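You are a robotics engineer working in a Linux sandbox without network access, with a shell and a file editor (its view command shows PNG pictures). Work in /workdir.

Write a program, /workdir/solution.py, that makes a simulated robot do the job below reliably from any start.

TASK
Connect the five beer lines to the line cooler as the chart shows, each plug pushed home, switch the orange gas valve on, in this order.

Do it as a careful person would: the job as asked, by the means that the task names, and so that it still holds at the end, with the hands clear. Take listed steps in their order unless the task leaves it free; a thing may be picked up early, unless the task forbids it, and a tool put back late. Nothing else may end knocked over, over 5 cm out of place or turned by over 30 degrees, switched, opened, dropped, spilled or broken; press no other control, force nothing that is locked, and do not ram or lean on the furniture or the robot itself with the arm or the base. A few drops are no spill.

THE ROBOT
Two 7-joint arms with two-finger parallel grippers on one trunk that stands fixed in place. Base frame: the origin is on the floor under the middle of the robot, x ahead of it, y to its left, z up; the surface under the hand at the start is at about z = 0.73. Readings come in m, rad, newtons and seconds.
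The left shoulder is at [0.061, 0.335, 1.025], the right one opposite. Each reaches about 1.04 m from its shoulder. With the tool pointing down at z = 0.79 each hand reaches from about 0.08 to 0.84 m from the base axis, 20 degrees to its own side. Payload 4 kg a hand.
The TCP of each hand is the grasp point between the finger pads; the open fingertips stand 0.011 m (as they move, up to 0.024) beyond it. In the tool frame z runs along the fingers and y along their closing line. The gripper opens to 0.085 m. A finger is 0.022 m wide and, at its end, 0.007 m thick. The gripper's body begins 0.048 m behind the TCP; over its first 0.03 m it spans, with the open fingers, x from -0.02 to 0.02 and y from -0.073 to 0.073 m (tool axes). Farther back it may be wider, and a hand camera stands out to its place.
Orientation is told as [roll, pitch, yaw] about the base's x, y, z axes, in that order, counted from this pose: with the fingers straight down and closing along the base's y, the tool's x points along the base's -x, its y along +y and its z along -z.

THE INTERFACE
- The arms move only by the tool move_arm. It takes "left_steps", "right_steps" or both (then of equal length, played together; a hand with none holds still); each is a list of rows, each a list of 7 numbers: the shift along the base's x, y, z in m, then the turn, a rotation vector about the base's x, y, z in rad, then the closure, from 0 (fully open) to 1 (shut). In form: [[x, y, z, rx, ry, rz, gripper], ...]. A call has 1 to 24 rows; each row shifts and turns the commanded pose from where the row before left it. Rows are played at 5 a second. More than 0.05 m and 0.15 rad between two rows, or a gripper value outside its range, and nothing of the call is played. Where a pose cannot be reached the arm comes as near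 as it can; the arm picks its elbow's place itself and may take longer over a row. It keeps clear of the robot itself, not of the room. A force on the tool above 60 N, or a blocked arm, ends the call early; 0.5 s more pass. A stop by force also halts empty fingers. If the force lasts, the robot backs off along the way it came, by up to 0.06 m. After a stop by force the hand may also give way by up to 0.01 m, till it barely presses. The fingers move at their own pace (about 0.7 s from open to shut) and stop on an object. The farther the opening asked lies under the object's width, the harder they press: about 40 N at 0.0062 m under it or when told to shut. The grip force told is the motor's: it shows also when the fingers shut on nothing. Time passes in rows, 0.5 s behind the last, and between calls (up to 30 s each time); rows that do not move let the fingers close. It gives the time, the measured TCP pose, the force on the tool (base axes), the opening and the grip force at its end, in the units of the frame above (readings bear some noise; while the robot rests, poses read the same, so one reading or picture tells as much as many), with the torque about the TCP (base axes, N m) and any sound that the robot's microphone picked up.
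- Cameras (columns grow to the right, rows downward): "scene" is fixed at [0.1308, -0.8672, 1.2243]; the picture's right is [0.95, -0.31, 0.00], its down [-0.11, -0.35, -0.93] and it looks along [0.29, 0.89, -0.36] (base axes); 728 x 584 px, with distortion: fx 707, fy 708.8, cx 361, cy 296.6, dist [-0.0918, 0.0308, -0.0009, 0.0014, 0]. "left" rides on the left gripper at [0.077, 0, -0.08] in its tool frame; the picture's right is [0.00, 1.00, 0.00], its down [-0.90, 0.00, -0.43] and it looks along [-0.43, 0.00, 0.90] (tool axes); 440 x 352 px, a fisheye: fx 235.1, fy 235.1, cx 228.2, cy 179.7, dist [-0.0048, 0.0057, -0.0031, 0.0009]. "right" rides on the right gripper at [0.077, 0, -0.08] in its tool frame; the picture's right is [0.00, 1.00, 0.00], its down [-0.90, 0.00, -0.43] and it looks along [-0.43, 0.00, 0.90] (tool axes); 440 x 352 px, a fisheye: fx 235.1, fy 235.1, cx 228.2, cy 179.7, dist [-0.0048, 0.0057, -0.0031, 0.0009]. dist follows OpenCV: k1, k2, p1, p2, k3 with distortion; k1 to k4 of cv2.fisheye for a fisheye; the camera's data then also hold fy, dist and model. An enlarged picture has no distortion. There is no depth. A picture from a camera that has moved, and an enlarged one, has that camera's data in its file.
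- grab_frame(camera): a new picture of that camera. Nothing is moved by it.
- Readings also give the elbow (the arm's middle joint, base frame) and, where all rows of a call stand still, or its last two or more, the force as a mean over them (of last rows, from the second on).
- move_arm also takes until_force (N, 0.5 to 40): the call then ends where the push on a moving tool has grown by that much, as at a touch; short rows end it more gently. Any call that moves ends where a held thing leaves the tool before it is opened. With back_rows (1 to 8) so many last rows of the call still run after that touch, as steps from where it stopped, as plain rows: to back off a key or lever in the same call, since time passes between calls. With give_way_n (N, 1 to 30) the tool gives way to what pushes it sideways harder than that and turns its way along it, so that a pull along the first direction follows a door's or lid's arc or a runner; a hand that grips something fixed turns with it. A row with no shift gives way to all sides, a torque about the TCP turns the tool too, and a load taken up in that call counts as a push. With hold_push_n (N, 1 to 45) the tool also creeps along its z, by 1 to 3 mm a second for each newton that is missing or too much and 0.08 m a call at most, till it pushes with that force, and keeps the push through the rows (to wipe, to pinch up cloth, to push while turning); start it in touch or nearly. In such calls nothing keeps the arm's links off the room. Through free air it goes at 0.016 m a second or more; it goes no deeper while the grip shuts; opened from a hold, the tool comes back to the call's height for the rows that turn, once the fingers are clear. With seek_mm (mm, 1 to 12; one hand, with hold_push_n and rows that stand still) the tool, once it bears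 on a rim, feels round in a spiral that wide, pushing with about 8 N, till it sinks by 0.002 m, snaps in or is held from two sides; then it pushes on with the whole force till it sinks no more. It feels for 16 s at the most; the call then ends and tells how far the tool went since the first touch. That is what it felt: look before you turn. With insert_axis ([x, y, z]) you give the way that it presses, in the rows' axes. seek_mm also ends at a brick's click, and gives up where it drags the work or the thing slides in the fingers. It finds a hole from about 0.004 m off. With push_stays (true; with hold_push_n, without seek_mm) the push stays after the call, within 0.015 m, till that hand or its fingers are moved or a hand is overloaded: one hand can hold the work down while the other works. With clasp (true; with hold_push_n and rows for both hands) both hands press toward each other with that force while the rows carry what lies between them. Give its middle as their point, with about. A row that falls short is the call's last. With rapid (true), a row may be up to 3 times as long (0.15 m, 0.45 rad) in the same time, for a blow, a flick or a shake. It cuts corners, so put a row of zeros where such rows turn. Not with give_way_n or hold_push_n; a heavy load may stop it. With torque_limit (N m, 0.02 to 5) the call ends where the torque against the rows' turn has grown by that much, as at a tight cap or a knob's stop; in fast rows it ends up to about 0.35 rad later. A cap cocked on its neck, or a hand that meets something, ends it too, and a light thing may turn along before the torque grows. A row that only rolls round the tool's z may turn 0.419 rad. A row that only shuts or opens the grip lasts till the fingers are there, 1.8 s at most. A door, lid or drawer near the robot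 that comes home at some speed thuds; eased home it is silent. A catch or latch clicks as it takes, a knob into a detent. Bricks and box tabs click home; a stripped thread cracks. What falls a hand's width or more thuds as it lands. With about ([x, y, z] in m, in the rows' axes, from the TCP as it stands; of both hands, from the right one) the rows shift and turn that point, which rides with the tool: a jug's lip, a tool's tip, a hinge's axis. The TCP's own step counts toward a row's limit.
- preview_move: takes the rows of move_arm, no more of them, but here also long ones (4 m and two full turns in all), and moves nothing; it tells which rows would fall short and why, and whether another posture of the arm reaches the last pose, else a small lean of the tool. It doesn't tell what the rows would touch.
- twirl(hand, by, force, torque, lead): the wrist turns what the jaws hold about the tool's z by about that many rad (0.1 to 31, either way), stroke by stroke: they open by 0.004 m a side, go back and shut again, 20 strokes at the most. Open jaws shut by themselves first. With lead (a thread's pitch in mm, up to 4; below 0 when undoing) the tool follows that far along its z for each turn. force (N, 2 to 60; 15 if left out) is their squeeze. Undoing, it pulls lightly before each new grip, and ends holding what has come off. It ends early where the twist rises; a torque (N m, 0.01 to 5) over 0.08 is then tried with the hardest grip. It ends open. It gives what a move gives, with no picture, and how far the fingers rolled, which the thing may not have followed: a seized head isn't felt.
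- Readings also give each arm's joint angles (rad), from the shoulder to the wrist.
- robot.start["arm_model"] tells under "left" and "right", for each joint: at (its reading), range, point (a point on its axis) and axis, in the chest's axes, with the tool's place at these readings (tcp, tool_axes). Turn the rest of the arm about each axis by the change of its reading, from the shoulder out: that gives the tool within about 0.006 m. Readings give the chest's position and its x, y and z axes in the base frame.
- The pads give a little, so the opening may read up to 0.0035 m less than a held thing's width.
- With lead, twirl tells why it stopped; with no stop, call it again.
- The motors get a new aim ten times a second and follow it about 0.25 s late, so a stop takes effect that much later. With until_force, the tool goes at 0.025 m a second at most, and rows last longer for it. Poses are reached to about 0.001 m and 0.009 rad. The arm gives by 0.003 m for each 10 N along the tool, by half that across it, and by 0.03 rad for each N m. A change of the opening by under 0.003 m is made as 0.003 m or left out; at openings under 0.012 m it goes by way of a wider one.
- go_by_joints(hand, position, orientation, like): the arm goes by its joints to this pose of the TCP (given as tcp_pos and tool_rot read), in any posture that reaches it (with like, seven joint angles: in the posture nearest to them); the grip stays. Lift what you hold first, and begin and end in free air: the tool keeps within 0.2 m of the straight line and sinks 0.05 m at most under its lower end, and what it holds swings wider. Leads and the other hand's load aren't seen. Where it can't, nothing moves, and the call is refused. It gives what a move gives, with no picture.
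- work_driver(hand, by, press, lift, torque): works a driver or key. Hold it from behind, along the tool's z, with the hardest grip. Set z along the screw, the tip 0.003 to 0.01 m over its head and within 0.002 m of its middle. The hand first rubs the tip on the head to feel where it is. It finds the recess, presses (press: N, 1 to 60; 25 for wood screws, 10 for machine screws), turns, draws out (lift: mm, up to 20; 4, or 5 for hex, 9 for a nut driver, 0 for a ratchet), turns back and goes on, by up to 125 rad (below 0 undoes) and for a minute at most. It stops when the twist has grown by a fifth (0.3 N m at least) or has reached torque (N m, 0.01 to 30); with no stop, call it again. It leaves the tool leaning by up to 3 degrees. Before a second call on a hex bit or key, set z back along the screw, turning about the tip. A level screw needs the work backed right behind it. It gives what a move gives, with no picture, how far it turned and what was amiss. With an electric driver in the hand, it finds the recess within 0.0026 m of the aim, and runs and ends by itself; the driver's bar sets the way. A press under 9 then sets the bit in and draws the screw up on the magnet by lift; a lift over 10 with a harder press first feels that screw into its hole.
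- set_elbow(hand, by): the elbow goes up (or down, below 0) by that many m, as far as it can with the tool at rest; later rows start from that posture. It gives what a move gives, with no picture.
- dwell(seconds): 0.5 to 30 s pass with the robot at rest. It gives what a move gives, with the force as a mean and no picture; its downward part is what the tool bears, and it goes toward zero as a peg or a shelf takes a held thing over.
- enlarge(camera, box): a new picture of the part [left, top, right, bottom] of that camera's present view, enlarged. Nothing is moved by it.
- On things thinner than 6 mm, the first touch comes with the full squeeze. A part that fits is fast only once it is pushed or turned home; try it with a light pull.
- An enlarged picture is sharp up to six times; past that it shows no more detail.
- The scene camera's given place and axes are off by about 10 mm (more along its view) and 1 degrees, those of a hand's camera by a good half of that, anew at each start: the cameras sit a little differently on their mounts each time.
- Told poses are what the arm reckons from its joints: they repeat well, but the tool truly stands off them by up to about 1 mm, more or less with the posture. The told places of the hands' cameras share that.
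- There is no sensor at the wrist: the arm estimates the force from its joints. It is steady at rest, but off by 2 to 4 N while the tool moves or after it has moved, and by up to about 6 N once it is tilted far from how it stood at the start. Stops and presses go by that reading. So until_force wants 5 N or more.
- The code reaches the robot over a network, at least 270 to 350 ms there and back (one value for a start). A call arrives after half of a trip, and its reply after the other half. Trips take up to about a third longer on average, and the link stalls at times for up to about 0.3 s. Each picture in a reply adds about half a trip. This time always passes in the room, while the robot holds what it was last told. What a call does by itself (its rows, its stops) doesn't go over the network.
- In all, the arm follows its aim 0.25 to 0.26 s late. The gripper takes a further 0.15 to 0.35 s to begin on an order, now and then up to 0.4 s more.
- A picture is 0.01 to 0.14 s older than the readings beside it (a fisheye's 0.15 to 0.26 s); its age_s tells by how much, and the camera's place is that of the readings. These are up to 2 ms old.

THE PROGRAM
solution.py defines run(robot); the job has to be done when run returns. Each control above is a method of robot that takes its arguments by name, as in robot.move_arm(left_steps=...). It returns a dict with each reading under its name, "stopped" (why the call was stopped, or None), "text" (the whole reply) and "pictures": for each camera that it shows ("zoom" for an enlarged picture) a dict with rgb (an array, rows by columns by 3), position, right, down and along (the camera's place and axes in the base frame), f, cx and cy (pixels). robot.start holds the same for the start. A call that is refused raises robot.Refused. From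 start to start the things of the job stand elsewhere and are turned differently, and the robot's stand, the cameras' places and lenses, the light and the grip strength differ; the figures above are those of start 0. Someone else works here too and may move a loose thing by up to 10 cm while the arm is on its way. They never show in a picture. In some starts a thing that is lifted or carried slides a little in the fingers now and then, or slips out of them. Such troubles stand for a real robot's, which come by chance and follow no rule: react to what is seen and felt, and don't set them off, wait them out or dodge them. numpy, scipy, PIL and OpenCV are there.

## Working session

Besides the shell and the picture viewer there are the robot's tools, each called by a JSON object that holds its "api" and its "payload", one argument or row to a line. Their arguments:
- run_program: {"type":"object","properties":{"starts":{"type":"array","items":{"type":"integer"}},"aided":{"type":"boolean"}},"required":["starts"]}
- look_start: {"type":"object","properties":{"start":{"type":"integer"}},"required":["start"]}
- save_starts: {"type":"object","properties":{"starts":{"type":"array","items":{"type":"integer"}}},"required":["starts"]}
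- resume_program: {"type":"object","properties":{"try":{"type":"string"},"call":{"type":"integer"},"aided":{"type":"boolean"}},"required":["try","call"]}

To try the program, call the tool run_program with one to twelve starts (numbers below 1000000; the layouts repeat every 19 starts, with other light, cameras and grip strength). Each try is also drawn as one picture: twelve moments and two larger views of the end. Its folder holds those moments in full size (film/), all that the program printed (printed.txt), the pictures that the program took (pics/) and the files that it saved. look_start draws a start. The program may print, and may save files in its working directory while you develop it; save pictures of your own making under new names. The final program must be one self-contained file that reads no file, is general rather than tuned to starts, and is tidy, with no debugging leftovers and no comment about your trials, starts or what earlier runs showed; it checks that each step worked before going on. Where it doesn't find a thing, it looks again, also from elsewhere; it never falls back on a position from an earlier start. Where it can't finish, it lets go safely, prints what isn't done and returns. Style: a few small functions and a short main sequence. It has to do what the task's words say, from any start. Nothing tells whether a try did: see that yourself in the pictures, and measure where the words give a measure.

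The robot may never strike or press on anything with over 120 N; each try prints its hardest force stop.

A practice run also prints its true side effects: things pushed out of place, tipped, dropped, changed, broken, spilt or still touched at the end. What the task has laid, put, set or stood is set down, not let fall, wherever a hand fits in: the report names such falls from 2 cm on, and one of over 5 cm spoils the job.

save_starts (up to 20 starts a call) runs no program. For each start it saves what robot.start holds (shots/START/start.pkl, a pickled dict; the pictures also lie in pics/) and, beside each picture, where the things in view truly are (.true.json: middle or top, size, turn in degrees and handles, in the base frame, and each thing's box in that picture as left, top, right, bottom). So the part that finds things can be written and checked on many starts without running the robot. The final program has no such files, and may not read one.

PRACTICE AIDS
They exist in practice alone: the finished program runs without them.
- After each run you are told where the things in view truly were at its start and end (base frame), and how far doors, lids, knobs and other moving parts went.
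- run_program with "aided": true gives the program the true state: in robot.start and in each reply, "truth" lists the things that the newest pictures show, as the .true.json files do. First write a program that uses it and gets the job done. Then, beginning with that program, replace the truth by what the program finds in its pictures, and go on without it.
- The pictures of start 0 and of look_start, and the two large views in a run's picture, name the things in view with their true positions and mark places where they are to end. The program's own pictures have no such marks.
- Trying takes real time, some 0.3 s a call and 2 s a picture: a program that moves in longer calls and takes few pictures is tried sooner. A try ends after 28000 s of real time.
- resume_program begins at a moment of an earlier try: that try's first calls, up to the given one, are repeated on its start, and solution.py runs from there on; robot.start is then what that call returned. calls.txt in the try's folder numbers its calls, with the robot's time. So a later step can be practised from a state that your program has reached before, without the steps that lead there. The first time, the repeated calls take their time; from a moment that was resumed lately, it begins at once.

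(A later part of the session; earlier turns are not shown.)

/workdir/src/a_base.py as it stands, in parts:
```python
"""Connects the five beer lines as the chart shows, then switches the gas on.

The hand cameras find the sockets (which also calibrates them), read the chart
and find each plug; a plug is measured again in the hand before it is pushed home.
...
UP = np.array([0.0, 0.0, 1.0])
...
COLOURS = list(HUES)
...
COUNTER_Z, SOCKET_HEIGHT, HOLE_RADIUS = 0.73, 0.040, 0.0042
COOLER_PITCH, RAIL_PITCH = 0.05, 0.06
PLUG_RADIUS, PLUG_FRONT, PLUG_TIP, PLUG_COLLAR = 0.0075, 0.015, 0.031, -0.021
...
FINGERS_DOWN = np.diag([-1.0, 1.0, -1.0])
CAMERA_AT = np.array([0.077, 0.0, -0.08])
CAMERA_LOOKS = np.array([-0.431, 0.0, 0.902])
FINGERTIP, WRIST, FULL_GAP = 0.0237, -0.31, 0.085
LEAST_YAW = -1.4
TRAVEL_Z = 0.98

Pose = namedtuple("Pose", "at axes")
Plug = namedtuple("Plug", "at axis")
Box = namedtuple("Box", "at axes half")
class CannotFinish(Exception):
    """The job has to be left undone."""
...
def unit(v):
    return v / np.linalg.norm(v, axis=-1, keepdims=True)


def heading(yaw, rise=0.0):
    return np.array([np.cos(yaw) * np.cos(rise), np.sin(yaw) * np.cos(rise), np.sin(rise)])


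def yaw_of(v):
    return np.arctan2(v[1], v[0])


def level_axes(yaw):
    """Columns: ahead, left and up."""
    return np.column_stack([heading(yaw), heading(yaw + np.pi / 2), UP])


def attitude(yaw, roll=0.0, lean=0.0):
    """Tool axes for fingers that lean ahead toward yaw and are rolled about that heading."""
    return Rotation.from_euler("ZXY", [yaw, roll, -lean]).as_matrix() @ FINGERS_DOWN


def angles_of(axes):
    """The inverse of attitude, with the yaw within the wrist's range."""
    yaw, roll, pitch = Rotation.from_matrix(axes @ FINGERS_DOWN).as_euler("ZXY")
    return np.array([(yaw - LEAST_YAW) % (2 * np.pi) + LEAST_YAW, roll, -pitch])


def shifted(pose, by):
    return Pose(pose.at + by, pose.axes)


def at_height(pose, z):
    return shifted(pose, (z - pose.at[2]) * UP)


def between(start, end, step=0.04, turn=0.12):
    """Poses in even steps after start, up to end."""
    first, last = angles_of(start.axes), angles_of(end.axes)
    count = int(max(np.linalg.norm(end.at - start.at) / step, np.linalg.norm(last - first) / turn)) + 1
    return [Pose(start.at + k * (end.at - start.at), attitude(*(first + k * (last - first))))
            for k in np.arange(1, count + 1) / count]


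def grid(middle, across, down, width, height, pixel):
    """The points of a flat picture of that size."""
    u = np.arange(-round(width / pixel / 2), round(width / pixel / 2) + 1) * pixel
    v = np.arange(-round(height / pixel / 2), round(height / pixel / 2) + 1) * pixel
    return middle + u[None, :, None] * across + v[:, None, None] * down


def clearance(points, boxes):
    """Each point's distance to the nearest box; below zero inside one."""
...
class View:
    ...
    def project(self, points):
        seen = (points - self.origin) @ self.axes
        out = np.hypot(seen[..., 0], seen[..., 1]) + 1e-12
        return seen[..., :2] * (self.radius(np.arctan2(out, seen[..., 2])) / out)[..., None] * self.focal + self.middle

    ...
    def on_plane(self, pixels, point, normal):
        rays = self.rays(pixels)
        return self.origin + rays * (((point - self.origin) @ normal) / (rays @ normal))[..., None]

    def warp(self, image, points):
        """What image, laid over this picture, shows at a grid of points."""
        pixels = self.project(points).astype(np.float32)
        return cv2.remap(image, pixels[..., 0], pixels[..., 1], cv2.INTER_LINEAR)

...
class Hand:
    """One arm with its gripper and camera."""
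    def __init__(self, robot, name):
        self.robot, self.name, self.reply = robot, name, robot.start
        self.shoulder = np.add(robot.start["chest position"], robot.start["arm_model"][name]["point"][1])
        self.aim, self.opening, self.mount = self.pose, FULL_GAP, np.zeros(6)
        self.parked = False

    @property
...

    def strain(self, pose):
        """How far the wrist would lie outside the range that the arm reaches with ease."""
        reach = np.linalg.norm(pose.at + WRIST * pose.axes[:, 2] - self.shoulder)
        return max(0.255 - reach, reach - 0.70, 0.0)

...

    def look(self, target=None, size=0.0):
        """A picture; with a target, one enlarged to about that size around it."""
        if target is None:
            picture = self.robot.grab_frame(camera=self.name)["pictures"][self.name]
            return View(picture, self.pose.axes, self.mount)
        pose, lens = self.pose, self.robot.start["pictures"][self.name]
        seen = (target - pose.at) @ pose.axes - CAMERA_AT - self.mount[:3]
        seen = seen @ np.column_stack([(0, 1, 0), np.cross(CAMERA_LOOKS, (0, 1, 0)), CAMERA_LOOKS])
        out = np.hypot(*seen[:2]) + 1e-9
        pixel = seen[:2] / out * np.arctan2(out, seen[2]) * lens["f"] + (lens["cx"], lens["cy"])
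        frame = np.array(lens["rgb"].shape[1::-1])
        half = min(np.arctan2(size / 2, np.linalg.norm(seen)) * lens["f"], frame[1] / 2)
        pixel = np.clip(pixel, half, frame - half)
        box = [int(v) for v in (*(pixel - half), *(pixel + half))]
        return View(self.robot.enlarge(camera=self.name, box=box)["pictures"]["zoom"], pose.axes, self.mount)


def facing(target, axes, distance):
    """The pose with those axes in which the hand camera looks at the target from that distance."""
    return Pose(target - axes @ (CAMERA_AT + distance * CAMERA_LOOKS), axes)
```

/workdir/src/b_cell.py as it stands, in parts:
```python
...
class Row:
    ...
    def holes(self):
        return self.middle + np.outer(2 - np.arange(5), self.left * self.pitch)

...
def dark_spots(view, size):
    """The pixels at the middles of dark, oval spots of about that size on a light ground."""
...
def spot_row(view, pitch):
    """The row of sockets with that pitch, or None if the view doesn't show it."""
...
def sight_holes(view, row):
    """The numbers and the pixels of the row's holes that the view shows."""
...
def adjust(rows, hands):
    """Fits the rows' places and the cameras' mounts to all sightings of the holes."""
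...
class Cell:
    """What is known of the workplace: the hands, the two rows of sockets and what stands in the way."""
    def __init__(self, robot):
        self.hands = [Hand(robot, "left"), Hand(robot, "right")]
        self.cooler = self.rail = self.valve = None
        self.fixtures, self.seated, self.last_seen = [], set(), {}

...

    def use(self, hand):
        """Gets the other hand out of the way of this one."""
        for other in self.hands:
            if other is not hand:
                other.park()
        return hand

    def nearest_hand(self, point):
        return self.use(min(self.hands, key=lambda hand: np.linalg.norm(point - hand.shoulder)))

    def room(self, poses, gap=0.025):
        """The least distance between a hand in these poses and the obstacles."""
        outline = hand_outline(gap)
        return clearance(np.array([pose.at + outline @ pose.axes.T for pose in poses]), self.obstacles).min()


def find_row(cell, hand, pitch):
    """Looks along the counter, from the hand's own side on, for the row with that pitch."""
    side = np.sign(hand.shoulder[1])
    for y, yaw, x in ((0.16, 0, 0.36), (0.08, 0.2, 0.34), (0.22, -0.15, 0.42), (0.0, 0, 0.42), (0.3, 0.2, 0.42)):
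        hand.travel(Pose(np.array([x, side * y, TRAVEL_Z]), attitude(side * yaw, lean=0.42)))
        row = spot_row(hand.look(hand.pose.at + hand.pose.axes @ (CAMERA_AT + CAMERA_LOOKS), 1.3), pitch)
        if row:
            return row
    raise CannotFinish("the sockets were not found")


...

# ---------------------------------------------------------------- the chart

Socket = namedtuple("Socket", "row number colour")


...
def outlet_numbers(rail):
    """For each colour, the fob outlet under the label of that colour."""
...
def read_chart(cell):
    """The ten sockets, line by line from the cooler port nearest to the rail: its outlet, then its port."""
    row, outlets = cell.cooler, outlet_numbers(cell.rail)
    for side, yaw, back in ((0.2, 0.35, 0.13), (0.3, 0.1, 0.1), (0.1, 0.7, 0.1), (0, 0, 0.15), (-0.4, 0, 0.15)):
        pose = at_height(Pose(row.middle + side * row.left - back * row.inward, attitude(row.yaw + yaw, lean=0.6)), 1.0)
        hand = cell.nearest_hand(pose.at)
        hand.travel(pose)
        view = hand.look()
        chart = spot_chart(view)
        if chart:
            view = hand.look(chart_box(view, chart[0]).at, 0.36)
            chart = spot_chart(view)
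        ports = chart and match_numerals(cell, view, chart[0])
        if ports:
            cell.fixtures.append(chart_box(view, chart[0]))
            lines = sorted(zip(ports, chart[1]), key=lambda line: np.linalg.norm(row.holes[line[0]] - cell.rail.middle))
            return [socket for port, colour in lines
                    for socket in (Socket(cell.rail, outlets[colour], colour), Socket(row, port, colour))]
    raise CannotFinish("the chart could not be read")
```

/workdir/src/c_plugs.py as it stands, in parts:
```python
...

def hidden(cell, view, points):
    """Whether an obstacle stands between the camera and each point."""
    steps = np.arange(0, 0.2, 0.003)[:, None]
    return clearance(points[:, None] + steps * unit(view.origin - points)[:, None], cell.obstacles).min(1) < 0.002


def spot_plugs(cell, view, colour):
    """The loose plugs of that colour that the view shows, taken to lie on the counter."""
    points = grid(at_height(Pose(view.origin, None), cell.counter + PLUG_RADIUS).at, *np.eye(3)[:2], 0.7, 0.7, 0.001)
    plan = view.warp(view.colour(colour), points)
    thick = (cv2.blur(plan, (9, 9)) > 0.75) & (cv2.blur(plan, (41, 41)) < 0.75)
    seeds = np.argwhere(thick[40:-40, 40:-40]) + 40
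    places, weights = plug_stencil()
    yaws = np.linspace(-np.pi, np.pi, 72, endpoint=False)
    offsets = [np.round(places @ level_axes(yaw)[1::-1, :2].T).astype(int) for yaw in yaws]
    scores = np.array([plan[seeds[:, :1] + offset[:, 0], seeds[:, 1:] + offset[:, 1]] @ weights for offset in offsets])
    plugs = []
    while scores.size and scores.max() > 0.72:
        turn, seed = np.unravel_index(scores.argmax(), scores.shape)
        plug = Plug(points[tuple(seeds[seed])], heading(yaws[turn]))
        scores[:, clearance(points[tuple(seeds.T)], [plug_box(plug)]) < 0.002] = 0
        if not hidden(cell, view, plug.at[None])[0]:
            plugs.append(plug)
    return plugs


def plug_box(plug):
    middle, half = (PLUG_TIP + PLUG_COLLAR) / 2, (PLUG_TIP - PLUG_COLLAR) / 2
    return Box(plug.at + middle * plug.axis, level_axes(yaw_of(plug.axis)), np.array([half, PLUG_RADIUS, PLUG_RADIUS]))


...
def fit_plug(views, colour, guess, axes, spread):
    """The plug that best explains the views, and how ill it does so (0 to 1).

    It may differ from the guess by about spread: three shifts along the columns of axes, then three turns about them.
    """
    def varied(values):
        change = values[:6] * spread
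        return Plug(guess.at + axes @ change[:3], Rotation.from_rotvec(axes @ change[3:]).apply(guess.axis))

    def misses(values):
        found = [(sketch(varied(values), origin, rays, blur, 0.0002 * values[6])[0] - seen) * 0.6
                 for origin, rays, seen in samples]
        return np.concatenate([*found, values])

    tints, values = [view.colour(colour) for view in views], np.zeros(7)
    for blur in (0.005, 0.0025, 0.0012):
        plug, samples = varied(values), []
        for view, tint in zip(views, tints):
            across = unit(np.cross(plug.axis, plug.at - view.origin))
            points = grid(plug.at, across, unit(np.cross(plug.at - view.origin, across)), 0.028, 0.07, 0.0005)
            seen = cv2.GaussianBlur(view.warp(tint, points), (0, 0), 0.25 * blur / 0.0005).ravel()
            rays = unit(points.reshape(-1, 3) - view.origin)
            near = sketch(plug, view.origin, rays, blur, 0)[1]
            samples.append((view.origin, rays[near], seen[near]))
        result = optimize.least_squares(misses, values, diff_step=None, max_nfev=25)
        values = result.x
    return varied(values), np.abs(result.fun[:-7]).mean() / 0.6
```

```bash
cd /workdir/src; python3 - <<'E'
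s=open('a_base.py').read()
s=s.replace('''LEAST_YAW = -1.4
TRAVEL_Z = 0.98
''','''LEAST_YAW = -1.4
NEAREST_WRIST, FARTHEST_WRIST = 0.25, 0.71
ELBOW_OUT = (-0.45, 0.65, -1.35, 1.95, 0.75, 1.15, 1.9)
TRAVEL_Z = 0.96
''')
a=s.index('    def strain(self'); b=s.index('    def look(self')
s=s[:a]+'''    def eased(self, pose):
        """The pose, tilted as little as brings the wrist within the arm's range."""
        way = self.shoulder - pose.at
        span, back = np.linalg.norm(way), -pose.axes[:, 2]
        limits = (span ** 2 + WRIST ** 2 - np.square([NEAREST_WRIST, FARTHEST_WRIST])) / (2 * span * WRIST)
        angle = np.arccos(back @ way / span)
        tilt = np.clip(angle, *np.arccos(np.clip(limits, -1, 1))) - angle
        return Pose(pose.at, Rotation.from_rotvec(unit(np.cross(way, back)) * tilt).as_matrix() @ pose.axes)

    def reaches(self, *poses):
        return all(NEAREST_WRIST <= np.linalg.norm(pose.at - WRIST * pose.axes[:, 2] - self.shoulder) <= FARTHEST_WRIST
                   for pose in poses)

    def play(self, poses, **options):
        """Steps the aim through the poses. False if the robot stopped on the way."""
        rows = []
        for pose in poses:
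            step = np.r_[pose.at - self.aim.at, Rotation.from_matrix(pose.axes @ self.aim.axes.T).as_rotvec()]
            count = int(max(np.linalg.norm(step[:3]) / 0.048, np.linalg.norm(step[3:]) / 0.145)) + 1
            rows += [[float(v) for v in (*step / count, 1 - self.opening / FULL_GAP)]] * count
            self.aim = pose
        for first in range(0, len(rows), 24):
            self.reply = self.robot.move_arm(**{self.name + "_steps": rows[first:first + 24]}, **options)
            if self.reply["stopped"] or "out of reach" in self.reply["text"]:
                self.aim = self.pose
            if self.reply["stopped"]:
                return False
        return True

    def move(self, *goals, guard=None, step=0.04, settle=False):
        """Goes by way of the goals; with guard, until the force has grown by that much. True on arrival."""
        poses = []
        for start, end in zip((self.aim,) + goals, goals):
            poses += [self.eased(pose) for pose in between(start, end, step)]
        done = self.play(poses + poses[-1:] * (2 * settle), **({"until_force": guard} if guard else {}))
        return done and np.linalg.norm(self.pose.at - goals[-1].at) < 0.006

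    def rearrange(self, pose):
        """Goes to a pose in free air and takes up a posture with the elbow up and out."""
        turn = Rotation.from_matrix(pose.axes @ FINGERS_DOWN).as_euler("xyz")
        try:
            self.reply = self.robot.go_by_joints(hand=self.name, position=pose.at.tolist(), orientation=turn.tolist(),
                                                 like=list(ELBOW_OUT))
            self.aim = self.pose
        except self.robot.Refused:
            self.move(pose)

    def grip(self, opening):
        self.opening = opening
        self.play([self.aim] * 3)

'''+s[b:]
s=s.replace("FINGERTIP, WRIST, FULL_GAP = 0.0237, -0.31, 0.085","FINGERTIP, WRIST, FULL_GAP = 0.0237, 0.31, 0.085")
s=s.replace("        self.parked = False\n","")
open('a_base.py','w').write(s)

s=open('b_cell.py').read()
s=s.replace('''        self.hands = [Hand(robot, "left"), Hand(robot, "right")]
''','''        self.left, self.right = self.hands = Hand(robot, "left"), Hand(robot, "right")
''')
a=s.index('    def use(self'); b=s.index('    def room(self')
s=s[:a]+s[b:]
a=s.index('def find_row'); b=s.index('# ---------------------------------------------------------------- the chart')
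s=s[:a].rstrip('\n')+'''

    def travel(self, hand, goal):
        """Moves the empty hand to the goal, as high as it takes to clear everything. True on arrival."""
        for z in (self.counter + 0.075, self.counter + 0.14, TRAVEL_Z):
            way = [hand.aim, *(at_height(pose, max(z, pose.at[2])) for pose in (hand.aim, goal)), goal]
            crossing = [hand.eased(pose) for pose in between(way[1], way[2], 0.02)]
            if self.room(crossing, hand.opening) > min(0.015, self.room(way[1:3], hand.opening) - 0.001):
                break
        return hand.move(*way[1:], settle=True)


def find_row(hand, pitch, side):
    """Looks along the counter, from that side on, for the row with that pitch."""
    for y, yaw, x in ((0.16, 0, 0.37), (0.08, 0.2, 0.34), (0.22, -0.15, 0.42), (0.0, 0, 0.42), (0.3, 0.2, 0.42)):
        hand.move(Pose(np.array([x, side * y, TRAVEL_Z]), attitude(side * yaw, lean=0.42)), settle=True)
        row = spot_row(hand.look(hand.pose.at + hand.pose.axes @ (CAMERA_AT + CAMERA_LOOKS), 1.3), pitch)
        if row:
            return row
    raise CannotFinish("the sockets were not found")


def survey_row(cell, hand, row, wanted=4):
    """Sights the row's holes from several sides, which also calibrates the hand's camera."""
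    angles = ((0, 0, 0.3), (0, 0.45, 0.4), (0.5, 0, 0.45), (0, 0, 0.75), (-0.5, 0, 0.45), (0, -0.45, 0.4),
              (0.3, 0.3, 0.6), (-0.3, -0.3, 0.6), (0.3, 0, 0.2), (-0.3, 0, 0.2))
    for yaw, roll, lean in angles:
        pose = facing(row.middle + 0.012 * UP, attitude(row.yaw + yaw, roll, lean), 0.23)
        if wanted and hand.reaches(pose) and cell.room([pose], FULL_GAP) > 0.02 and cell.travel(hand, pose):
            view = hand.look()
            numbers, pixels = sight_holes(view, row)
            if len(numbers):
                row.sightings.append((hand, view, numbers, pixels))
                adjust([cell.cooler, cell.rail], cell.hands)
                wanted -= 1
    if wanted > 1:
        raise CannotFinish("the sockets could not be measured")


def resting(hand, side):
    """A pose high over the counter: on the hand's own side, or with side -1 toward the other's."""
    return Pose(hand.shoulder + (0.32, side * np.sign(hand.shoulder[1]) * 0.16, 0.0), attitude(0))


def survey(cell):
    left, right = cell.hands
    left.rearrange(resting(left, -1))
    right.rearrange(resting(right, -1))
    cell.cooler, cell.rail = find_row(left, COOLER_PITCH, 1), find_row(right, RAIL_PITCH, -1)
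    survey_row(cell, right, cell.rail)
    cell.travel(right, resting(right, 1))
    survey_row(cell, left, cell.rail)
    survey_row(cell, left, cell.cooler)


'''+s[b:]
s=s.replace('''        hand = cell.nearest_hand(pose.at)
        hand.travel(pose)
''','''        cell.travel(hand, pose)
''').replace("    row, outlets = cell.cooler, outlet_numbers(cell.rail)","    hand, row, outlets = cell.left, cell.cooler, outlet_numbers(cell.rail)")
s=s.replace('''Socket = namedtuple("Socket", "row number colour")
''','''class Socket(namedtuple("Socket", "row number colour")):
    @property
    def hole(self):
        return self.row.holes[self.number]

    def plug(self, short=0.0):
        """A plug in line with this socket and that far short of home."""
        return Plug(self.hole - (PLUG_FRONT + short) * self.row.inward, self.row.inward)
''').replace("the chart\n\nclass","the chart\n\nclass")
open('b_cell.py','w').write(s)

s=open('c_plugs.py').read()
a=s.index('    while scores.size'); b=s.index('def plug_box')
s=s[:a]+'''    while scores.size and scores.max() > 0.85:
        score, (turn, seed) = scores.max(), np.unravel_index(scores.argmax(), scores.shape)
        plug = Plug(points[tuple(seeds[seed])], heading(yaws[turn]))
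        scores[:, clearance(points[tuple(seeds.T)], [plug_box(plug)]) < 0.002] = 0
        if not hidden(cell, view, plug.at):
            plug, misfit = fit_plug([view], colour, plug, np.eye(3), (0.003, 0.003, 0, 0, 0, 0.1))
            if score - 2 * misfit > 0.75:
                plugs.append(plug)
    return plugs


'''+s[b:]
a=s.index('def hidden'); b=s.index('def spot_plugs')
s=s[:a]+'''def hidden(cell, view, point):
    """Whether an obstacle stands between the camera and the point."""
    return clearance(np.linspace(point, view.origin, 150), cell.obstacles).min() < 0.001


'''+s[b:]
s=s.replace("grid(at_height(Pose(view.origin, None), cell.counter + PLUG_RADIUS).at, *np.eye(3)[:2], 0.7, 0.7, 0.001)","grid(np.r_[view.origin[:2], cell.counter + PLUG_RADIUS], *np.eye(3)[:2], 0.7, 0.7, 0.001)")
s=s.replace(", diff_step=None","")
s+='''

class Sighting:
    """What one view shows on the counter: the loose plugs by colour, and where anything lies."""

    def __init__(self, cell, view):
        self.view, self.height = view, cell.counter + PLUG_RADIUS
        self.plugs = {colour: spot_plugs(cell, view, colour) for colour in COLOURS}
        self.taken = np.max([view.colour(colour) for colour in COLOURS], 0)
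        for colour, plugs in self.plugs.items():
            for plug in plugs:
                ends = view.project(plug.at + np.outer([PLUG_COLLAR + 0.004, PLUG_TIP - 0.004], plug.axis))
                width = 0.008 * view.focal[0] / np.linalg.norm(plug.at - view.origin)
                cv2.line(self.taken, *np.round(ends).astype(int).tolist(), 1.0, max(1, round(width)))
            if plugs:
                cell.last_seen[colour] = np.mean([plug.at for plug in plugs], 0)

    def clutter(self, middle, yaw, length, width):
        """The share of that patch of the counter on which something lies."""
        points = grid(np.r_[middle[:2], self.height], *level_axes(yaw).T[:2], length, width, 0.001)
        return self.view.warp(self.taken, points).mean()
'''
open('c_plugs.py','w').write(s)
E
cat > d_moves.py <<'E'


# ---------------------------------------------------------------- taking a plug

Grasp = namedtuple("Grasp", "pose cost direct")


def hover(pose, height=0.075):
    return shifted(pose, -height * pose.axes[:, 2])


def grasp_pose(cell, plug, flipped, roll, lean):
    """The pose that takes the plug as deep as the counter allows, and how far the fingertips pass its axis."""
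    rise = np.arcsin(plug.axis[2])
    axes = attitude(yaw_of(plug.axis) + np.pi * flipped, roll, lean + (-rise if flipped else rise))
    middle = plug.at + GRIP_AT * plug.axis
    corner = np.abs(axes[2, :2]) @ (0.011, NARROW_GAP / 2 + 0.007)
    bite = min(0.005, (middle[2] - cell.counter - 0.0005 - corner) / -axes[2, 2])
    return Pose(middle - (FINGERTIP - bite) * axes[:, 2], axes), bite


def feasible(cell, pose, margin=0.003):
    way = [pose, hover(pose, 0.035), hover(pose)]
    return -0.8 < angles_of(pose.axes)[0] < 3.8 and cell.left.reaches(*way) and cell.room(way, WIDE_GAP) > margin


def plan_grasp(cell, plug):
    """The best way to take the plug, or None. Only a direct one holds it so that it can be pushed home."""
    options = []
    for flipped, roll, lean in itertools.product((0, 1), np.linspace(-0.54, 0.54, 13), (0, 0.15, 0.28, 0.35, 0.43)):
        pose, bite = grasp_pose(cell, plug, flipped, roll, lean)
        direct = not flipped and abs(roll) < 0.1 and lean > 0.25
        if bite > -0.002:
            options.append(Grasp(pose, abs(roll) + abs(lean - 0.35) if direct else 2 - 100 * bite, direct))
    return next((grasp for grasp in sorted(options, key=lambda g: g.cost) if feasible(cell, grasp.pose)), None)


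def landings(cell, sighting, plug, pose):
    """Ways to bring the fingers down beside the plug, best first: a cost, a shift along it and an opening."""
    yaw, found = yaw_of(plug.axis), []
    for shift, gap in itertools.product((0, 0.012, 0.024, 0.036, -0.012, -0.024, -0.036), (WIDE_GAP, NARROW_GAP)):
        prints = [plug.at + (shift - 0.003) * heading(yaw) + side * (gap / 2 + 0.0035) * heading(yaw + np.pi / 2)
                  for side in (1, -1)]
        cost = sum(sighting.clutter(middle, yaw, 0.024, 0.008) for middle in prints)
        upright = abs(pose.axes[2, 1]) < 0.05
        if (upright or gap == NARROW_GAP) and (not shift or feasible(cell, shifted(pose, shift * heading(yaw)))):
            found.append((cost + 2.5 * abs(shift) + 0.01 * (shift < 0) + 0.02 * (gap == NARROW_GAP), shift, gap))
    return sorted(found)


def find_plug(cell, colour):
    """Looks down on the counter, first where the line was last seen, for its plug that is easiest to take."""
    hand, row = cell.left, cell.cooler
    places = [row.middle - back * row.inward + side * row.left - SOCKET_HEIGHT * UP
              for back, side in itertools.product((0.13, 0.04, 0.22), (-0.25, -0.05, 0.15, -0.43, 0.3))]
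    if colour in cell.last_seen:
        places.sort(key=lambda place: np.linalg.norm(place - cell.last_seen[colour]))
        places.insert(0, cell.last_seen[colour])
    for place in places:
        poses = [hand.eased(facing(place, attitude(row.yaw + yaw, lean=lean), 0.31))
                 for yaw, lean in ((0.6, -0.25), (0.3, -0.1), (0, 0.1))]
        pose = next((pose for pose in poses if cell.room([pose]) > 0.015), None)
        if pose is None or not cell.travel(hand, pose):
            continue
        sighting = Sighting(cell, hand.look(place, 0.36))
        if not sighting.plugs[colour]:
            sighting = Sighting(cell, hand.look())
        options = [(grasp.cost + 2 * landings(cell, sighting, plug, grasp.pose)[0][0], number)
                   for number, plug in enumerate(sighting.plugs[colour]) if (grasp := plan_grasp(cell, plug))]
        if options:
            return sighting.plugs[colour][min(options)[1]], sighting
    raise CannotFinish(f"no loose {colour} plug was found within reach")


def close_in(cell, colour, plug, view):
    """Hovers over the plug and measures it from two views. Gives it, its grasp and the last sighting, or None."""
    hand = cell.left
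    for _ in range(3):
        grasp = plan_grasp(cell, plug)
        if not grasp or not cell.travel(hand, hover(grasp.pose)):
            return None
        sighting = Sighting(cell, hand.look(plug.at, 0.15))
        if not sighting.plugs[colour]:
            return None
        seen = min(sighting.plugs[colour], key=lambda other: np.linalg.norm(other.at - plug.at))
        plug, misfit = fit_plug([view, sighting.view], colour, plug, level_axes(yaw_of(plug.axis)),
                                (0.003, 0.002, 0.001, 0, 0.03, 0.05))
        if misfit < 0.13 and plug.at[2] > cell.counter + PLUG_RADIUS - 0.002:
            plug = Plug(np.maximum(plug.at, (-1, -1, cell.counter + PLUG_RADIUS)), plug.axis)
            grasp = plan_grasp(cell, plug)
            return grasp and (plug, grasp, sighting)
        plug, view = seen, sighting.view
    return None


def seize(cell, plug, pose, shift, gap):
    """Comes down with that shift and opening, slides to the pose and closes. True if that holds one plug."""
    hand, landing = cell.left, shifted(pose, shift * heading(yaw_of(plug.axis)))
    hand.opening = gap
    hand.move(hover(landing, 0.03), settle=True)
    if not hand.move(landing, guard=7, step=0.004) and hand.pose.at[2] > landing.at[2] + 0.0025:
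        return False
    if shift:
        hand.move(at_height(pose, max(pose.at[2], hand.pose.at[2]) + 0.0005), guard=10)
    if np.linalg.norm(hand.pose.at - pose.at) > 0.004:
        return False
    hand.grip(0)
    return 0.012 < hand.gap < 0.0172


def let_go(cell):
    hand = cell.left
    hand.grip(WIDE_GAP)
    hand.move(hover(hand.aim, 0.05), settle=True)


def better_place(cell, sighting, plug, pose):
    """The hand's pose that lays the plug, now held in that pose, where it can be taken directly; or None."""
    options = []
    for reach, bearing, turn in itertools.product((0.03, 0.05, 0.08, 0.12), range(12), (0, 0.6, -0.6, 1.3, -1.3)):
        spin = Rotation.from_rotvec(turn * UP).as_matrix()
        at = np.r_[(plug.at + reach * heading(bearing * np.pi / 6))[:2], cell.counter + PLUG_RADIUS]
        cost = reach + 0.04 * abs(turn) + 0.3 * sighting.clutter(at, yaw_of(plug.axis) + turn, 0.05, 0.04)
        laid = Plug(at, heading(yaw_of(plug.axis) + turn))
        options.append((cost, laid, Pose(at + spin @ (pose.at - plug.at), spin @ pose.axes)))
    for _, laid, release in sorted(options, key=lambda option: option[0]):
        again = grasp_pose(cell, laid, False, 0, 0.35)[0]
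        around = [shifted(again, 0.012 * heading(bearing * np.pi / 2)) for bearing in range(4)]
        if (0.03 < (cell.cooler.middle - laid.at) @ cell.cooler.inward < 0.23 and feasible(cell, release)
                and all(feasible(cell, other) for other in around) and cell.room(between(pose, release)) > 0.001):
            return release
    return None


def take_plug(cell, colour, attempt):
    """Takes a loose plug of that colour. Gives it in the tool's axes, or None if the hand is empty again."""
    hand = cell.left
    hand.opening = WIDE_GAP
    plug, overview = find_plug(cell, colour)
    found = close_in(cell, colour, plug, overview.view)
    if not found:
        return None
    plug, grasp, sighting = found
    ways = landings(cell, sighting, plug, grasp.pose)
    if seize(cell, plug, grasp.pose, *ways[attempt % min(len(ways), 5)][1:]):
        pose = hand.pose
        if grasp.direct:
            return Plug((plug.at - pose.at) @ pose.axes * (1, 0, 1), unit(plug.axis @ pose.axes * (1, 0, 1)))
        release = better_place(cell, overview, plug, pose)
        if release:
            hand.move(shifted(pose, 0.008 * UP), shifted(release, 0.008 * UP), guard=12)
            hand.move(at_height(hand.aim, release.at[2]), guard=7, step=0.004)
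            cell.last_seen[colour] = hand.pose.at + FINGERTIP * hand.pose.axes[:, 2]
    let_go(cell)
    return None


# ---------------------------------------------------------------- connecting a plug

def in_hand(pose, held):
    return Plug(pose.at + pose.axes @ held.at, pose.axes @ held.axis)


def holding(held, plug, roll):
    """The hand's pose that brings the held plug to the place of that level one."""
    axes = attitude(yaw_of(plug.axis), roll, np.arctan2(held.axis[2], -held.axis[0]))
    return Pose(plug.at - axes @ held.at, axes)


def measure_held(hand, view, colour, held, slip):
    """The held plug as the view shows it, if it may have slipped by that much; None if it isn't there."""
    pose = hand.pose
    plug, misfit = fit_plug([view], colour, in_hand(pose, held), pose.axes, (slip, 0.001, slip, 0, 25 * slip, 0))
    return Plug((plug.at - pose.at) @ pose.axes, plug.axis @ pose.axes) if misfit < 0.2 else None


def choose_roll(cell, socket, held):
    """The least roll about the plug with which the arm gets from before the socket to beyond home; or None."""
    for roll in sorted(np.linspace(-0.6, 0.6, 13), key=abs):
        staged, home, beyond = (holding(held, socket.plug(short), roll) for short in (STAGE + 0.004, 0, -0.03))
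        if cell.left.reaches(staged, beyond) and cell.room([home], 2 * PLUG_RADIUS) > 0.001:
            return roll
    return None


def carry(cell, socket, held, roll):
    """Brings the held plug, low and along the front of the units, before the socket. True on arrival."""
    hand, inward = cell.left, socket.row.inward
    height = cell.counter + CARRY_HEIGHT
    start = in_hand(hand.pose, held).at
    lifted = shifted(hand.aim, (height - start[2]) * UP)
    back = min(0.0, (socket.hole - start) @ inward - LANE) * inward
    turned = holding(held, Plug(np.r_[(start + back)[:2], height], inward), 0)
    before = holding(held, Plug(np.r_[(socket.hole - LANE * inward)[:2], height], inward), roll)
    staged = holding(held, socket.plug(STAGE), roll)
    return hand.move(lifted, shifted(lifted, back), turned, before, staged, guard=12, settle=True)


def see_hole(view, socket):
    """Where the view shows the socket's hole; its surveyed place if it is hidden."""
    spots = dark_spots(view, 2 * HOLE_RADIUS * view.focal[0] / np.linalg.norm(socket.hole - view.origin))
    seen = [point for point in view.on_plane(spots, socket.hole, socket.row.inward)
            if np.linalg.norm(point - socket.hole) < 0.003]
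    return seen[0] if seen else socket.hole


def push_home(hand, home, inward):
    """Pushes the plug in, from just before its hole, until it snaps. True if it did."""
    rest = hand.force
    if not hand.move(shifted(home, -0.009 * inward), guard=7, step=0.002):
        print('RIM')
    while (rest - hand.force) @ inward < 48 and (hand.aim.at - home.at) @ inward < 0.032:
        force = hand.force - rest
        aside = force - (force @ inward) * inward
        hand.play([shifted(hand.aim, 0.003 * inward + 0.0002 * aside)])
        if "snap" in hand.reply["text"]:
            return True
    return False


def is_home(view, socket):
    plug, misfit = fit_plug([view], socket.colour, socket.plug(), level_axes(socket.row.yaw),
                            (0.004, 0.001, 0.0002, 0, 0.01, 0.01))
    print('HOME', np.round(1000 * (plug.at - socket.plug().at), 1), round(misfit, 3))
    return misfit < 0.2 and (socket.plug().at - plug.at) @ socket.row.inward < 0.002


def lay_down(cell):
    hand = cell.left
    hand.move(shifted(hand.aim, -0.05 * cell.cooler.inward), guard=12)
    hand.move(at_height(hand.aim, cell.counter + 0.027), guard=7)
    let_go(cell)


def connect(cell, socket):
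    hand, colour = cell.left, socket.colour
    for attempt in range(8):
        held = take_plug(cell, colour, attempt)
        if not held:
            continue
        held = measure_held(hand, hand.look(in_hand(hand.pose, held).at, 0.09), colour, held, 0.0003)
        roll = held and choose_roll(cell, socket, held)
        if roll is None or not carry(cell, socket, held, roll):
            lay_down(cell)
            continue
        view = hand.look(socket.plug(STAGE - 0.008).at, 0.09)
        now = measure_held(hand, view, colour, held, 0.003)
        print('HELD', held, now)
        hole = see_hole(view, socket)
        print('HOLE', np.round(1000 * (hole - socket.hole), 1))
        home = shifted(holding(held, socket.plug(), roll), hole - socket.hole)
        hand.move(shifted(home, -0.019 * socket.row.inward), settle=True)
        snapped = push_home(hand, home, socket.row.inward)
        hand.play([hand.pose])
        let_go(cell)
        if is_home(hand.look(socket.plug().at, 0.09), socket) or snapped:
            cell.seated.add(socket)
            return
    raise CannotFinish(f"the {colour} line could not be connected")
E
sed -i 's/^TRAVEL_Z = 0.96/TRAVEL_Z = 0.96\n\n# Handling: the place of the pads along a plug, openings around it, and where it is carried and staged.\nGRIP_AT, WIDE_GAP, NARROW_GAP = -0.002, 0.024, 0.019\nCARRY_HEIGHT, LANE, STAGE = 0.055, 0.085, 0.041/' a_base.py
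cat > m_main.py <<'E'


def run(robot):
    cell = Cell(robot)
    survey(cell)
    sockets = read_chart(cell)
    for socket in sockets[:4]:
        print('=== SOCKET', socket.colour, socket.hole)
        connect(cell, socket)
E
cat > dev.py <<'E'


# ---- development tracing
import pickle as _pk, sys as _sys, re as _re
np.set_printoptions(precision=4, suppress=True, linewidth=200)
_N = [0]
_T = {'truth': {}}
_look, _play, _rearrange = Hand.look, Hand.play, Hand.rearrange
def _who():
    f = _sys._getframe(2)
    while f.f_code.co_name in ('move', 'travel', 'grip', 'park', 'play', '<lambda>', 'g'): f = f.f_back
    return f.f_code.co_name
def _look2(self, *a, **k):
    v = _look(self, *a, **k); _N[0] += 1
    name = f'v{_N[0]:03d}_{_who()}'; v.name = name
    _pk.dump(dict(picture=v.picture, tool=v.tool_axes, mount=self.mount, hand=self.name, pose=tuple(self.pose), gap=self.gap, truth=_T.get('last')), open(name + '.pkl', 'wb'))
    print('  PIC', name, 'call', _T.get('n'))
    return v
def _swivel(self):
    p = self.pose; a = unit(p.at - WRIST * p.axes[:, 2] - self.shoulder); up = unit(UP - a * a[2]); v = np.array(self.reply[self.name + '_elbow']) - self.shoulder
    return round(float(np.arctan2(v @ np.cross(up, a) * np.sign(self.shoulder[1]), v @ up)), 2)
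def _say(self, who, n, goal):
    l = self.reply
    extra = '|'.join(x for x in l['text'].split('\n') if not x.startswith(('time', 'left_', 'right_', 'chest', 'left joints', 'right joints', 'stopped')))
    print(f"   m{_T.get('n')} {l['time']} {who} {self.name[0]} n{n}", self.pose.at, np.round(angles_of(self.pose.axes), 2), 'e', np.round(1000 * (self.pose.at - goal.at), 1), 'F', self.force, self.gap, 'sw', _swivel(self), np.round(l[self.name + '_joint angles'], 1) if who in ('rearrange', 'find_plug', 'carry', 'close_in') else '', (l['stopped'] or '')[:90], extra[:260])
def _play2(self, poses, **k):
    r = _play(self, poses, **k); _say(self, _who(), len(poses), poses[-1]); return r
def _rearrange2(self, pose):
    _rearrange(self, pose); _say(self, 'rearrange', 0, pose)
Hand.look, Hand.play, Hand.rearrange = _look2, _play2, _rearrange2
class _R:
    def __init__(s, r): s._r = r; _T['n'] = 0
    def __getattr__(s, k):
        v = getattr(s._r, k)
        if k in ('start', 'Refused'): return v
        def call(**kw):
            try: rep = v(**kw)
            except s._r.Refused as e: print('REFUSED', k, e); raise
            _T['n'] += 1
            if rep.get('truth') and rep.get('pictures'): _T['last'] = rep['truth']
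            return rep
        return call
def _trace(name, show=lambda r, *a: r):
    f = globals()[name]
    def g(*a, **k):
        r = f(*a, **k); print(' ', name, '->', show(r, *a)); return r
    globals()[name] = g
def _err(plug, colour):
    t = [x for x in _T.get('last') or [] if x['name'] == colour + ' plug']
    if not t: return ''
    x = min(t, key=lambda x: np.linalg.norm(plug.at + .005 * plug.axis - x['centre']))
    return f"err {np.round(1000 * (plug.at + .005 * plug.axis - x['centre']), 1)} tilt {x.get('tilt')}"
def _pl(p): return f"{p.at} yaw {np.degrees(yaw_of(p.axis)):.0f} rise {np.degrees(np.arcsin(p.axis[2])):.1f}"
_trace('find_plug', lambda r, cell, colour, *a: _pl(r[0]) + ' ' + _err(r[0], colour) + f' of {len(r[1].plugs[colour])}')
_trace('close_in', lambda r, cell, colour, *a: r and _pl(r[0]) + ' ' + _err(r[0], colour) + f' grasp {np.round(angles_of(r[1].pose.axes), 2)} {r[1].direct}')
_trace('seize', lambda r, *a: (r, a[3:]))
_trace('measure_held', lambda r, hand, view, colour, held, *a: r and f"{r.at} lean {np.arctan2(r.axis[2], -r.axis[0]):.3f} d {np.round(1000 * (r.at - held.at), 1)} {np.arctan2(r.axis[2], -r.axis[0]) - np.arctan2(held.axis[2], -held.axis[0]):.3f} " + _err(in_hand(hand.pose, r), colour))
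_run = run
def run(robot): _run(_R(robot))
E
cat > build.sh <<'E'
cd /workdir/src; cat a_base.py b_cell.py c_plugs.py d_moves.py $(ls e_valve.py 2>/dev/null) ${1:-m_main.py} dev.py > ../solution.py; python3 -c "import ast;ast.parse(open('/workdir/solution.py').read())"
E
sh build.sh
```

```text
(no output)
```

{"api": "run_program", "payload": {
  "starts": [0],
  "aided": true
}}

```text
start 0: the program crashed; ended at 449 s after 290 calls; force stops 0; side effects: none; picture: runs/008_start0/film.png
truly, at the start (base frame, m): yellow line middle [0.392, 0.254, 0.733]; yellow plug middle [0.349, 0.398, 0.737], turned -154.0 degrees; yellow plug middle [0.382, 0.412, 0.737], turned 28.0 degrees; red line middle [0.312, -0.253, 0.728]; red plug middle [0.38, -0.111, 0.737], turned -34.0 degrees; red plug middle [0.41, -0.131, 0.737], turned -33.0 degrees; blue line middle [0.494, 0.179, 0.734]; blue plug middle [0.509, 0.333, 0.737], turned 166.0 degrees; blue plug middle [0.543, 0.33, 0.737], turned 163.0 degrees; green line middle [0.463, -0.182, 0.733]; green plug middle [0.469, -0.024, 0.739], turned 115.0 degrees; green plug middle [0.511, -0.031, 0.737], turned -4.0 degrees; purple line middle [0.474, 0.11, 0.735]; purple plug middle [0.427, 0.265, 0.737], turned -166.0 degrees; purple plug middle [0.46, 0.262, 0.738], turned -59.0 degrees; orange gas valve middle [0.472, -0.361, 0.784], turned to 0.0 degrees (shut 0.0, open 90.0)
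truly, at the end (base frame, m): yellow line middle [0.392, 0.254, 0.733]; yellow plug middle [0.349, 0.398, 0.737], turned -154.0 degrees; yellow plug middle [0.382, 0.412, 0.737], turned 28.0 degrees; red line middle [0.309, -0.25, 0.726]; red plug middle [0.38, -0.111, 0.737], turned -33.0 degrees; red plug middle [0.409, -0.13, 0.738], turned -37.0 degrees; blue line middle [0.494, 0.179, 0.734]; blue plug middle [0.509, 0.333, 0.738], turned 166.0 degrees; blue plug middle [0.543, 0.33, 0.737], turned 168.0 degrees; green line middle [0.4, -0.252, 0.736]; green plug middle [0.549, -0.207, 0.738], turned 100.0 degrees; green plug middle [0.551, -0.228, 0.738], turned 106.0 degrees; purple line middle [0.474, 0.111, 0.736]; purple plug middle [0.427, 0.265, 0.738], turned -165.0 degrees; purple plug middle [0.461, 0.263, 0.738], turned -147.0 degrees; orange gas valve middle [0.472, -0.361, 0.784], turned to 0.0 degrees (shut 0.0, open 90.0)
truly, parts that move: orange gas valve turns from 0 (shut) to 90 (open) degrees: 0 at the start, 0 to 0 on the way, 0 at the end
8] F [-48.6   9.1   2.4] 0.0148 sw 0.55   stops so far: 11
   m279 428.1 connect l n1 [ 0.5471 -0.2278  0.7834] [ 0.01 -0.04  0.1 ] e [ 0.  -0.1 -0.1] F [-3.8  1.4 -0.1] 0.0148 sw 0.54   stops so far: 11
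   m280 430.0 let_go l n3 [ 0.5474 -0.2278  0.7833] [ 0.01 -0.04  0.1 ] e [ 0.3 -0.1 -0.2] F [-1.8  1.7 -1.5] 0.0244 sw 0.54   stops so far: 11
   m281 431.7 let_go l n4 [ 0.5427 -0.2259  0.8328] [ 0.01 -0.06  0.12] e [ 0.5 -0.3 -0.4] F [-0.6  1.9 -0.9] 0.0244 sw 0.53   stops so far: 11
  PIC v039_connect call 282
HOME [23.8 -4.5  0. ] 0.271
   m283 435.5 find_plug l n11 [ 0.5434 -0.2176  0.9442] [ 0.65 -0.22 -0.22] e [ 0.8  0.1 -0.4] F [ 0.1 -0.1  1.2] 0.0244 sw 0.59 [ 0.6  1.1 -0.6  0.6  0.3  1.4  1.6]  stops so far: 11
  PIC v040_find_plug call 284
  find_plug -> [ 0.5456 -0.2278  0.7372] yaw -4 rise 0.0 err [-0.4 -0.1 -0.8] tilt 86 of 2
   m285 440.1 close_in l n12 [ 0.5114 -0.2261  0.8267] [-0.06  0.    0.35] e [ 0.4 -0.5  0.1] F [0.1 2.3 0.2] 0.0244 sw 0.37 [ 0.9  1.1 -0.4  0.9  0.7  1.1  1.9]  stops so far: 11
  PIC v041_close_in call 286
  close_in -> [ 0.5452 -0.2281  0.7382] yaw -3 rise -3.9 err [-0.8 -0.3 -0.2] tilt 86 grasp [-0.05  0.    0.28] True
   m287 443.1 seize l n4 [ 0.5068 -0.2265  0.7849] [-0.05  0.    0.29] e [ 1.1 -0.3 -0.2] F [ 1.4  1.8 -0.4] 0.0244 sw 0.4   stops so far: 11
   m288 445.6 seize l n8 [ 0.5135 -0.2275  0.7646] [-0.05  0.    0.29] e [-0.5 -0.9  8.3] F [0.1 1.7 2.1] 0.0244 sw 0.4  stopped in row 8 (left hand): the force on the tool changed by as much as was asked; the c stops so far: 11
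  seize -> (False, (-0.024, 0.024))
   m289 447.1 let_go l n3 [ 0.5124 -0.2274  0.7643] [-0.05  0.    0.29] e [-1.1  0.1 -0.3] F [1.5 2.1 0.8] 0.0244 sw 0.39   stops so far: 11
   m290 448.8 let_go l n4 [ 0.4989 -0.2262  0.8121] [-0.05  0.    0.29] e [-0.5  0.7 -0.5] F [-0.4  0.9 -0.6] 0.0244 sw 0.39   stops so far: 11
Traceback (most recent call last):
  File "solution.py", line 1022, in run
    def run(robot): _run(_R(robot))
                    ~~~~^^^^^^^^^^^
  File "solution.py", line 963, in run
    connect(cell, socket)
    ~~~~~~~^^^^^^^^^^^^^^
  File "solution.py", line 954, in connect
    raise CannotFinish(f"the {colour} line could not be connected")
<run_path>.CannotFinish: the green line could not be connected
```

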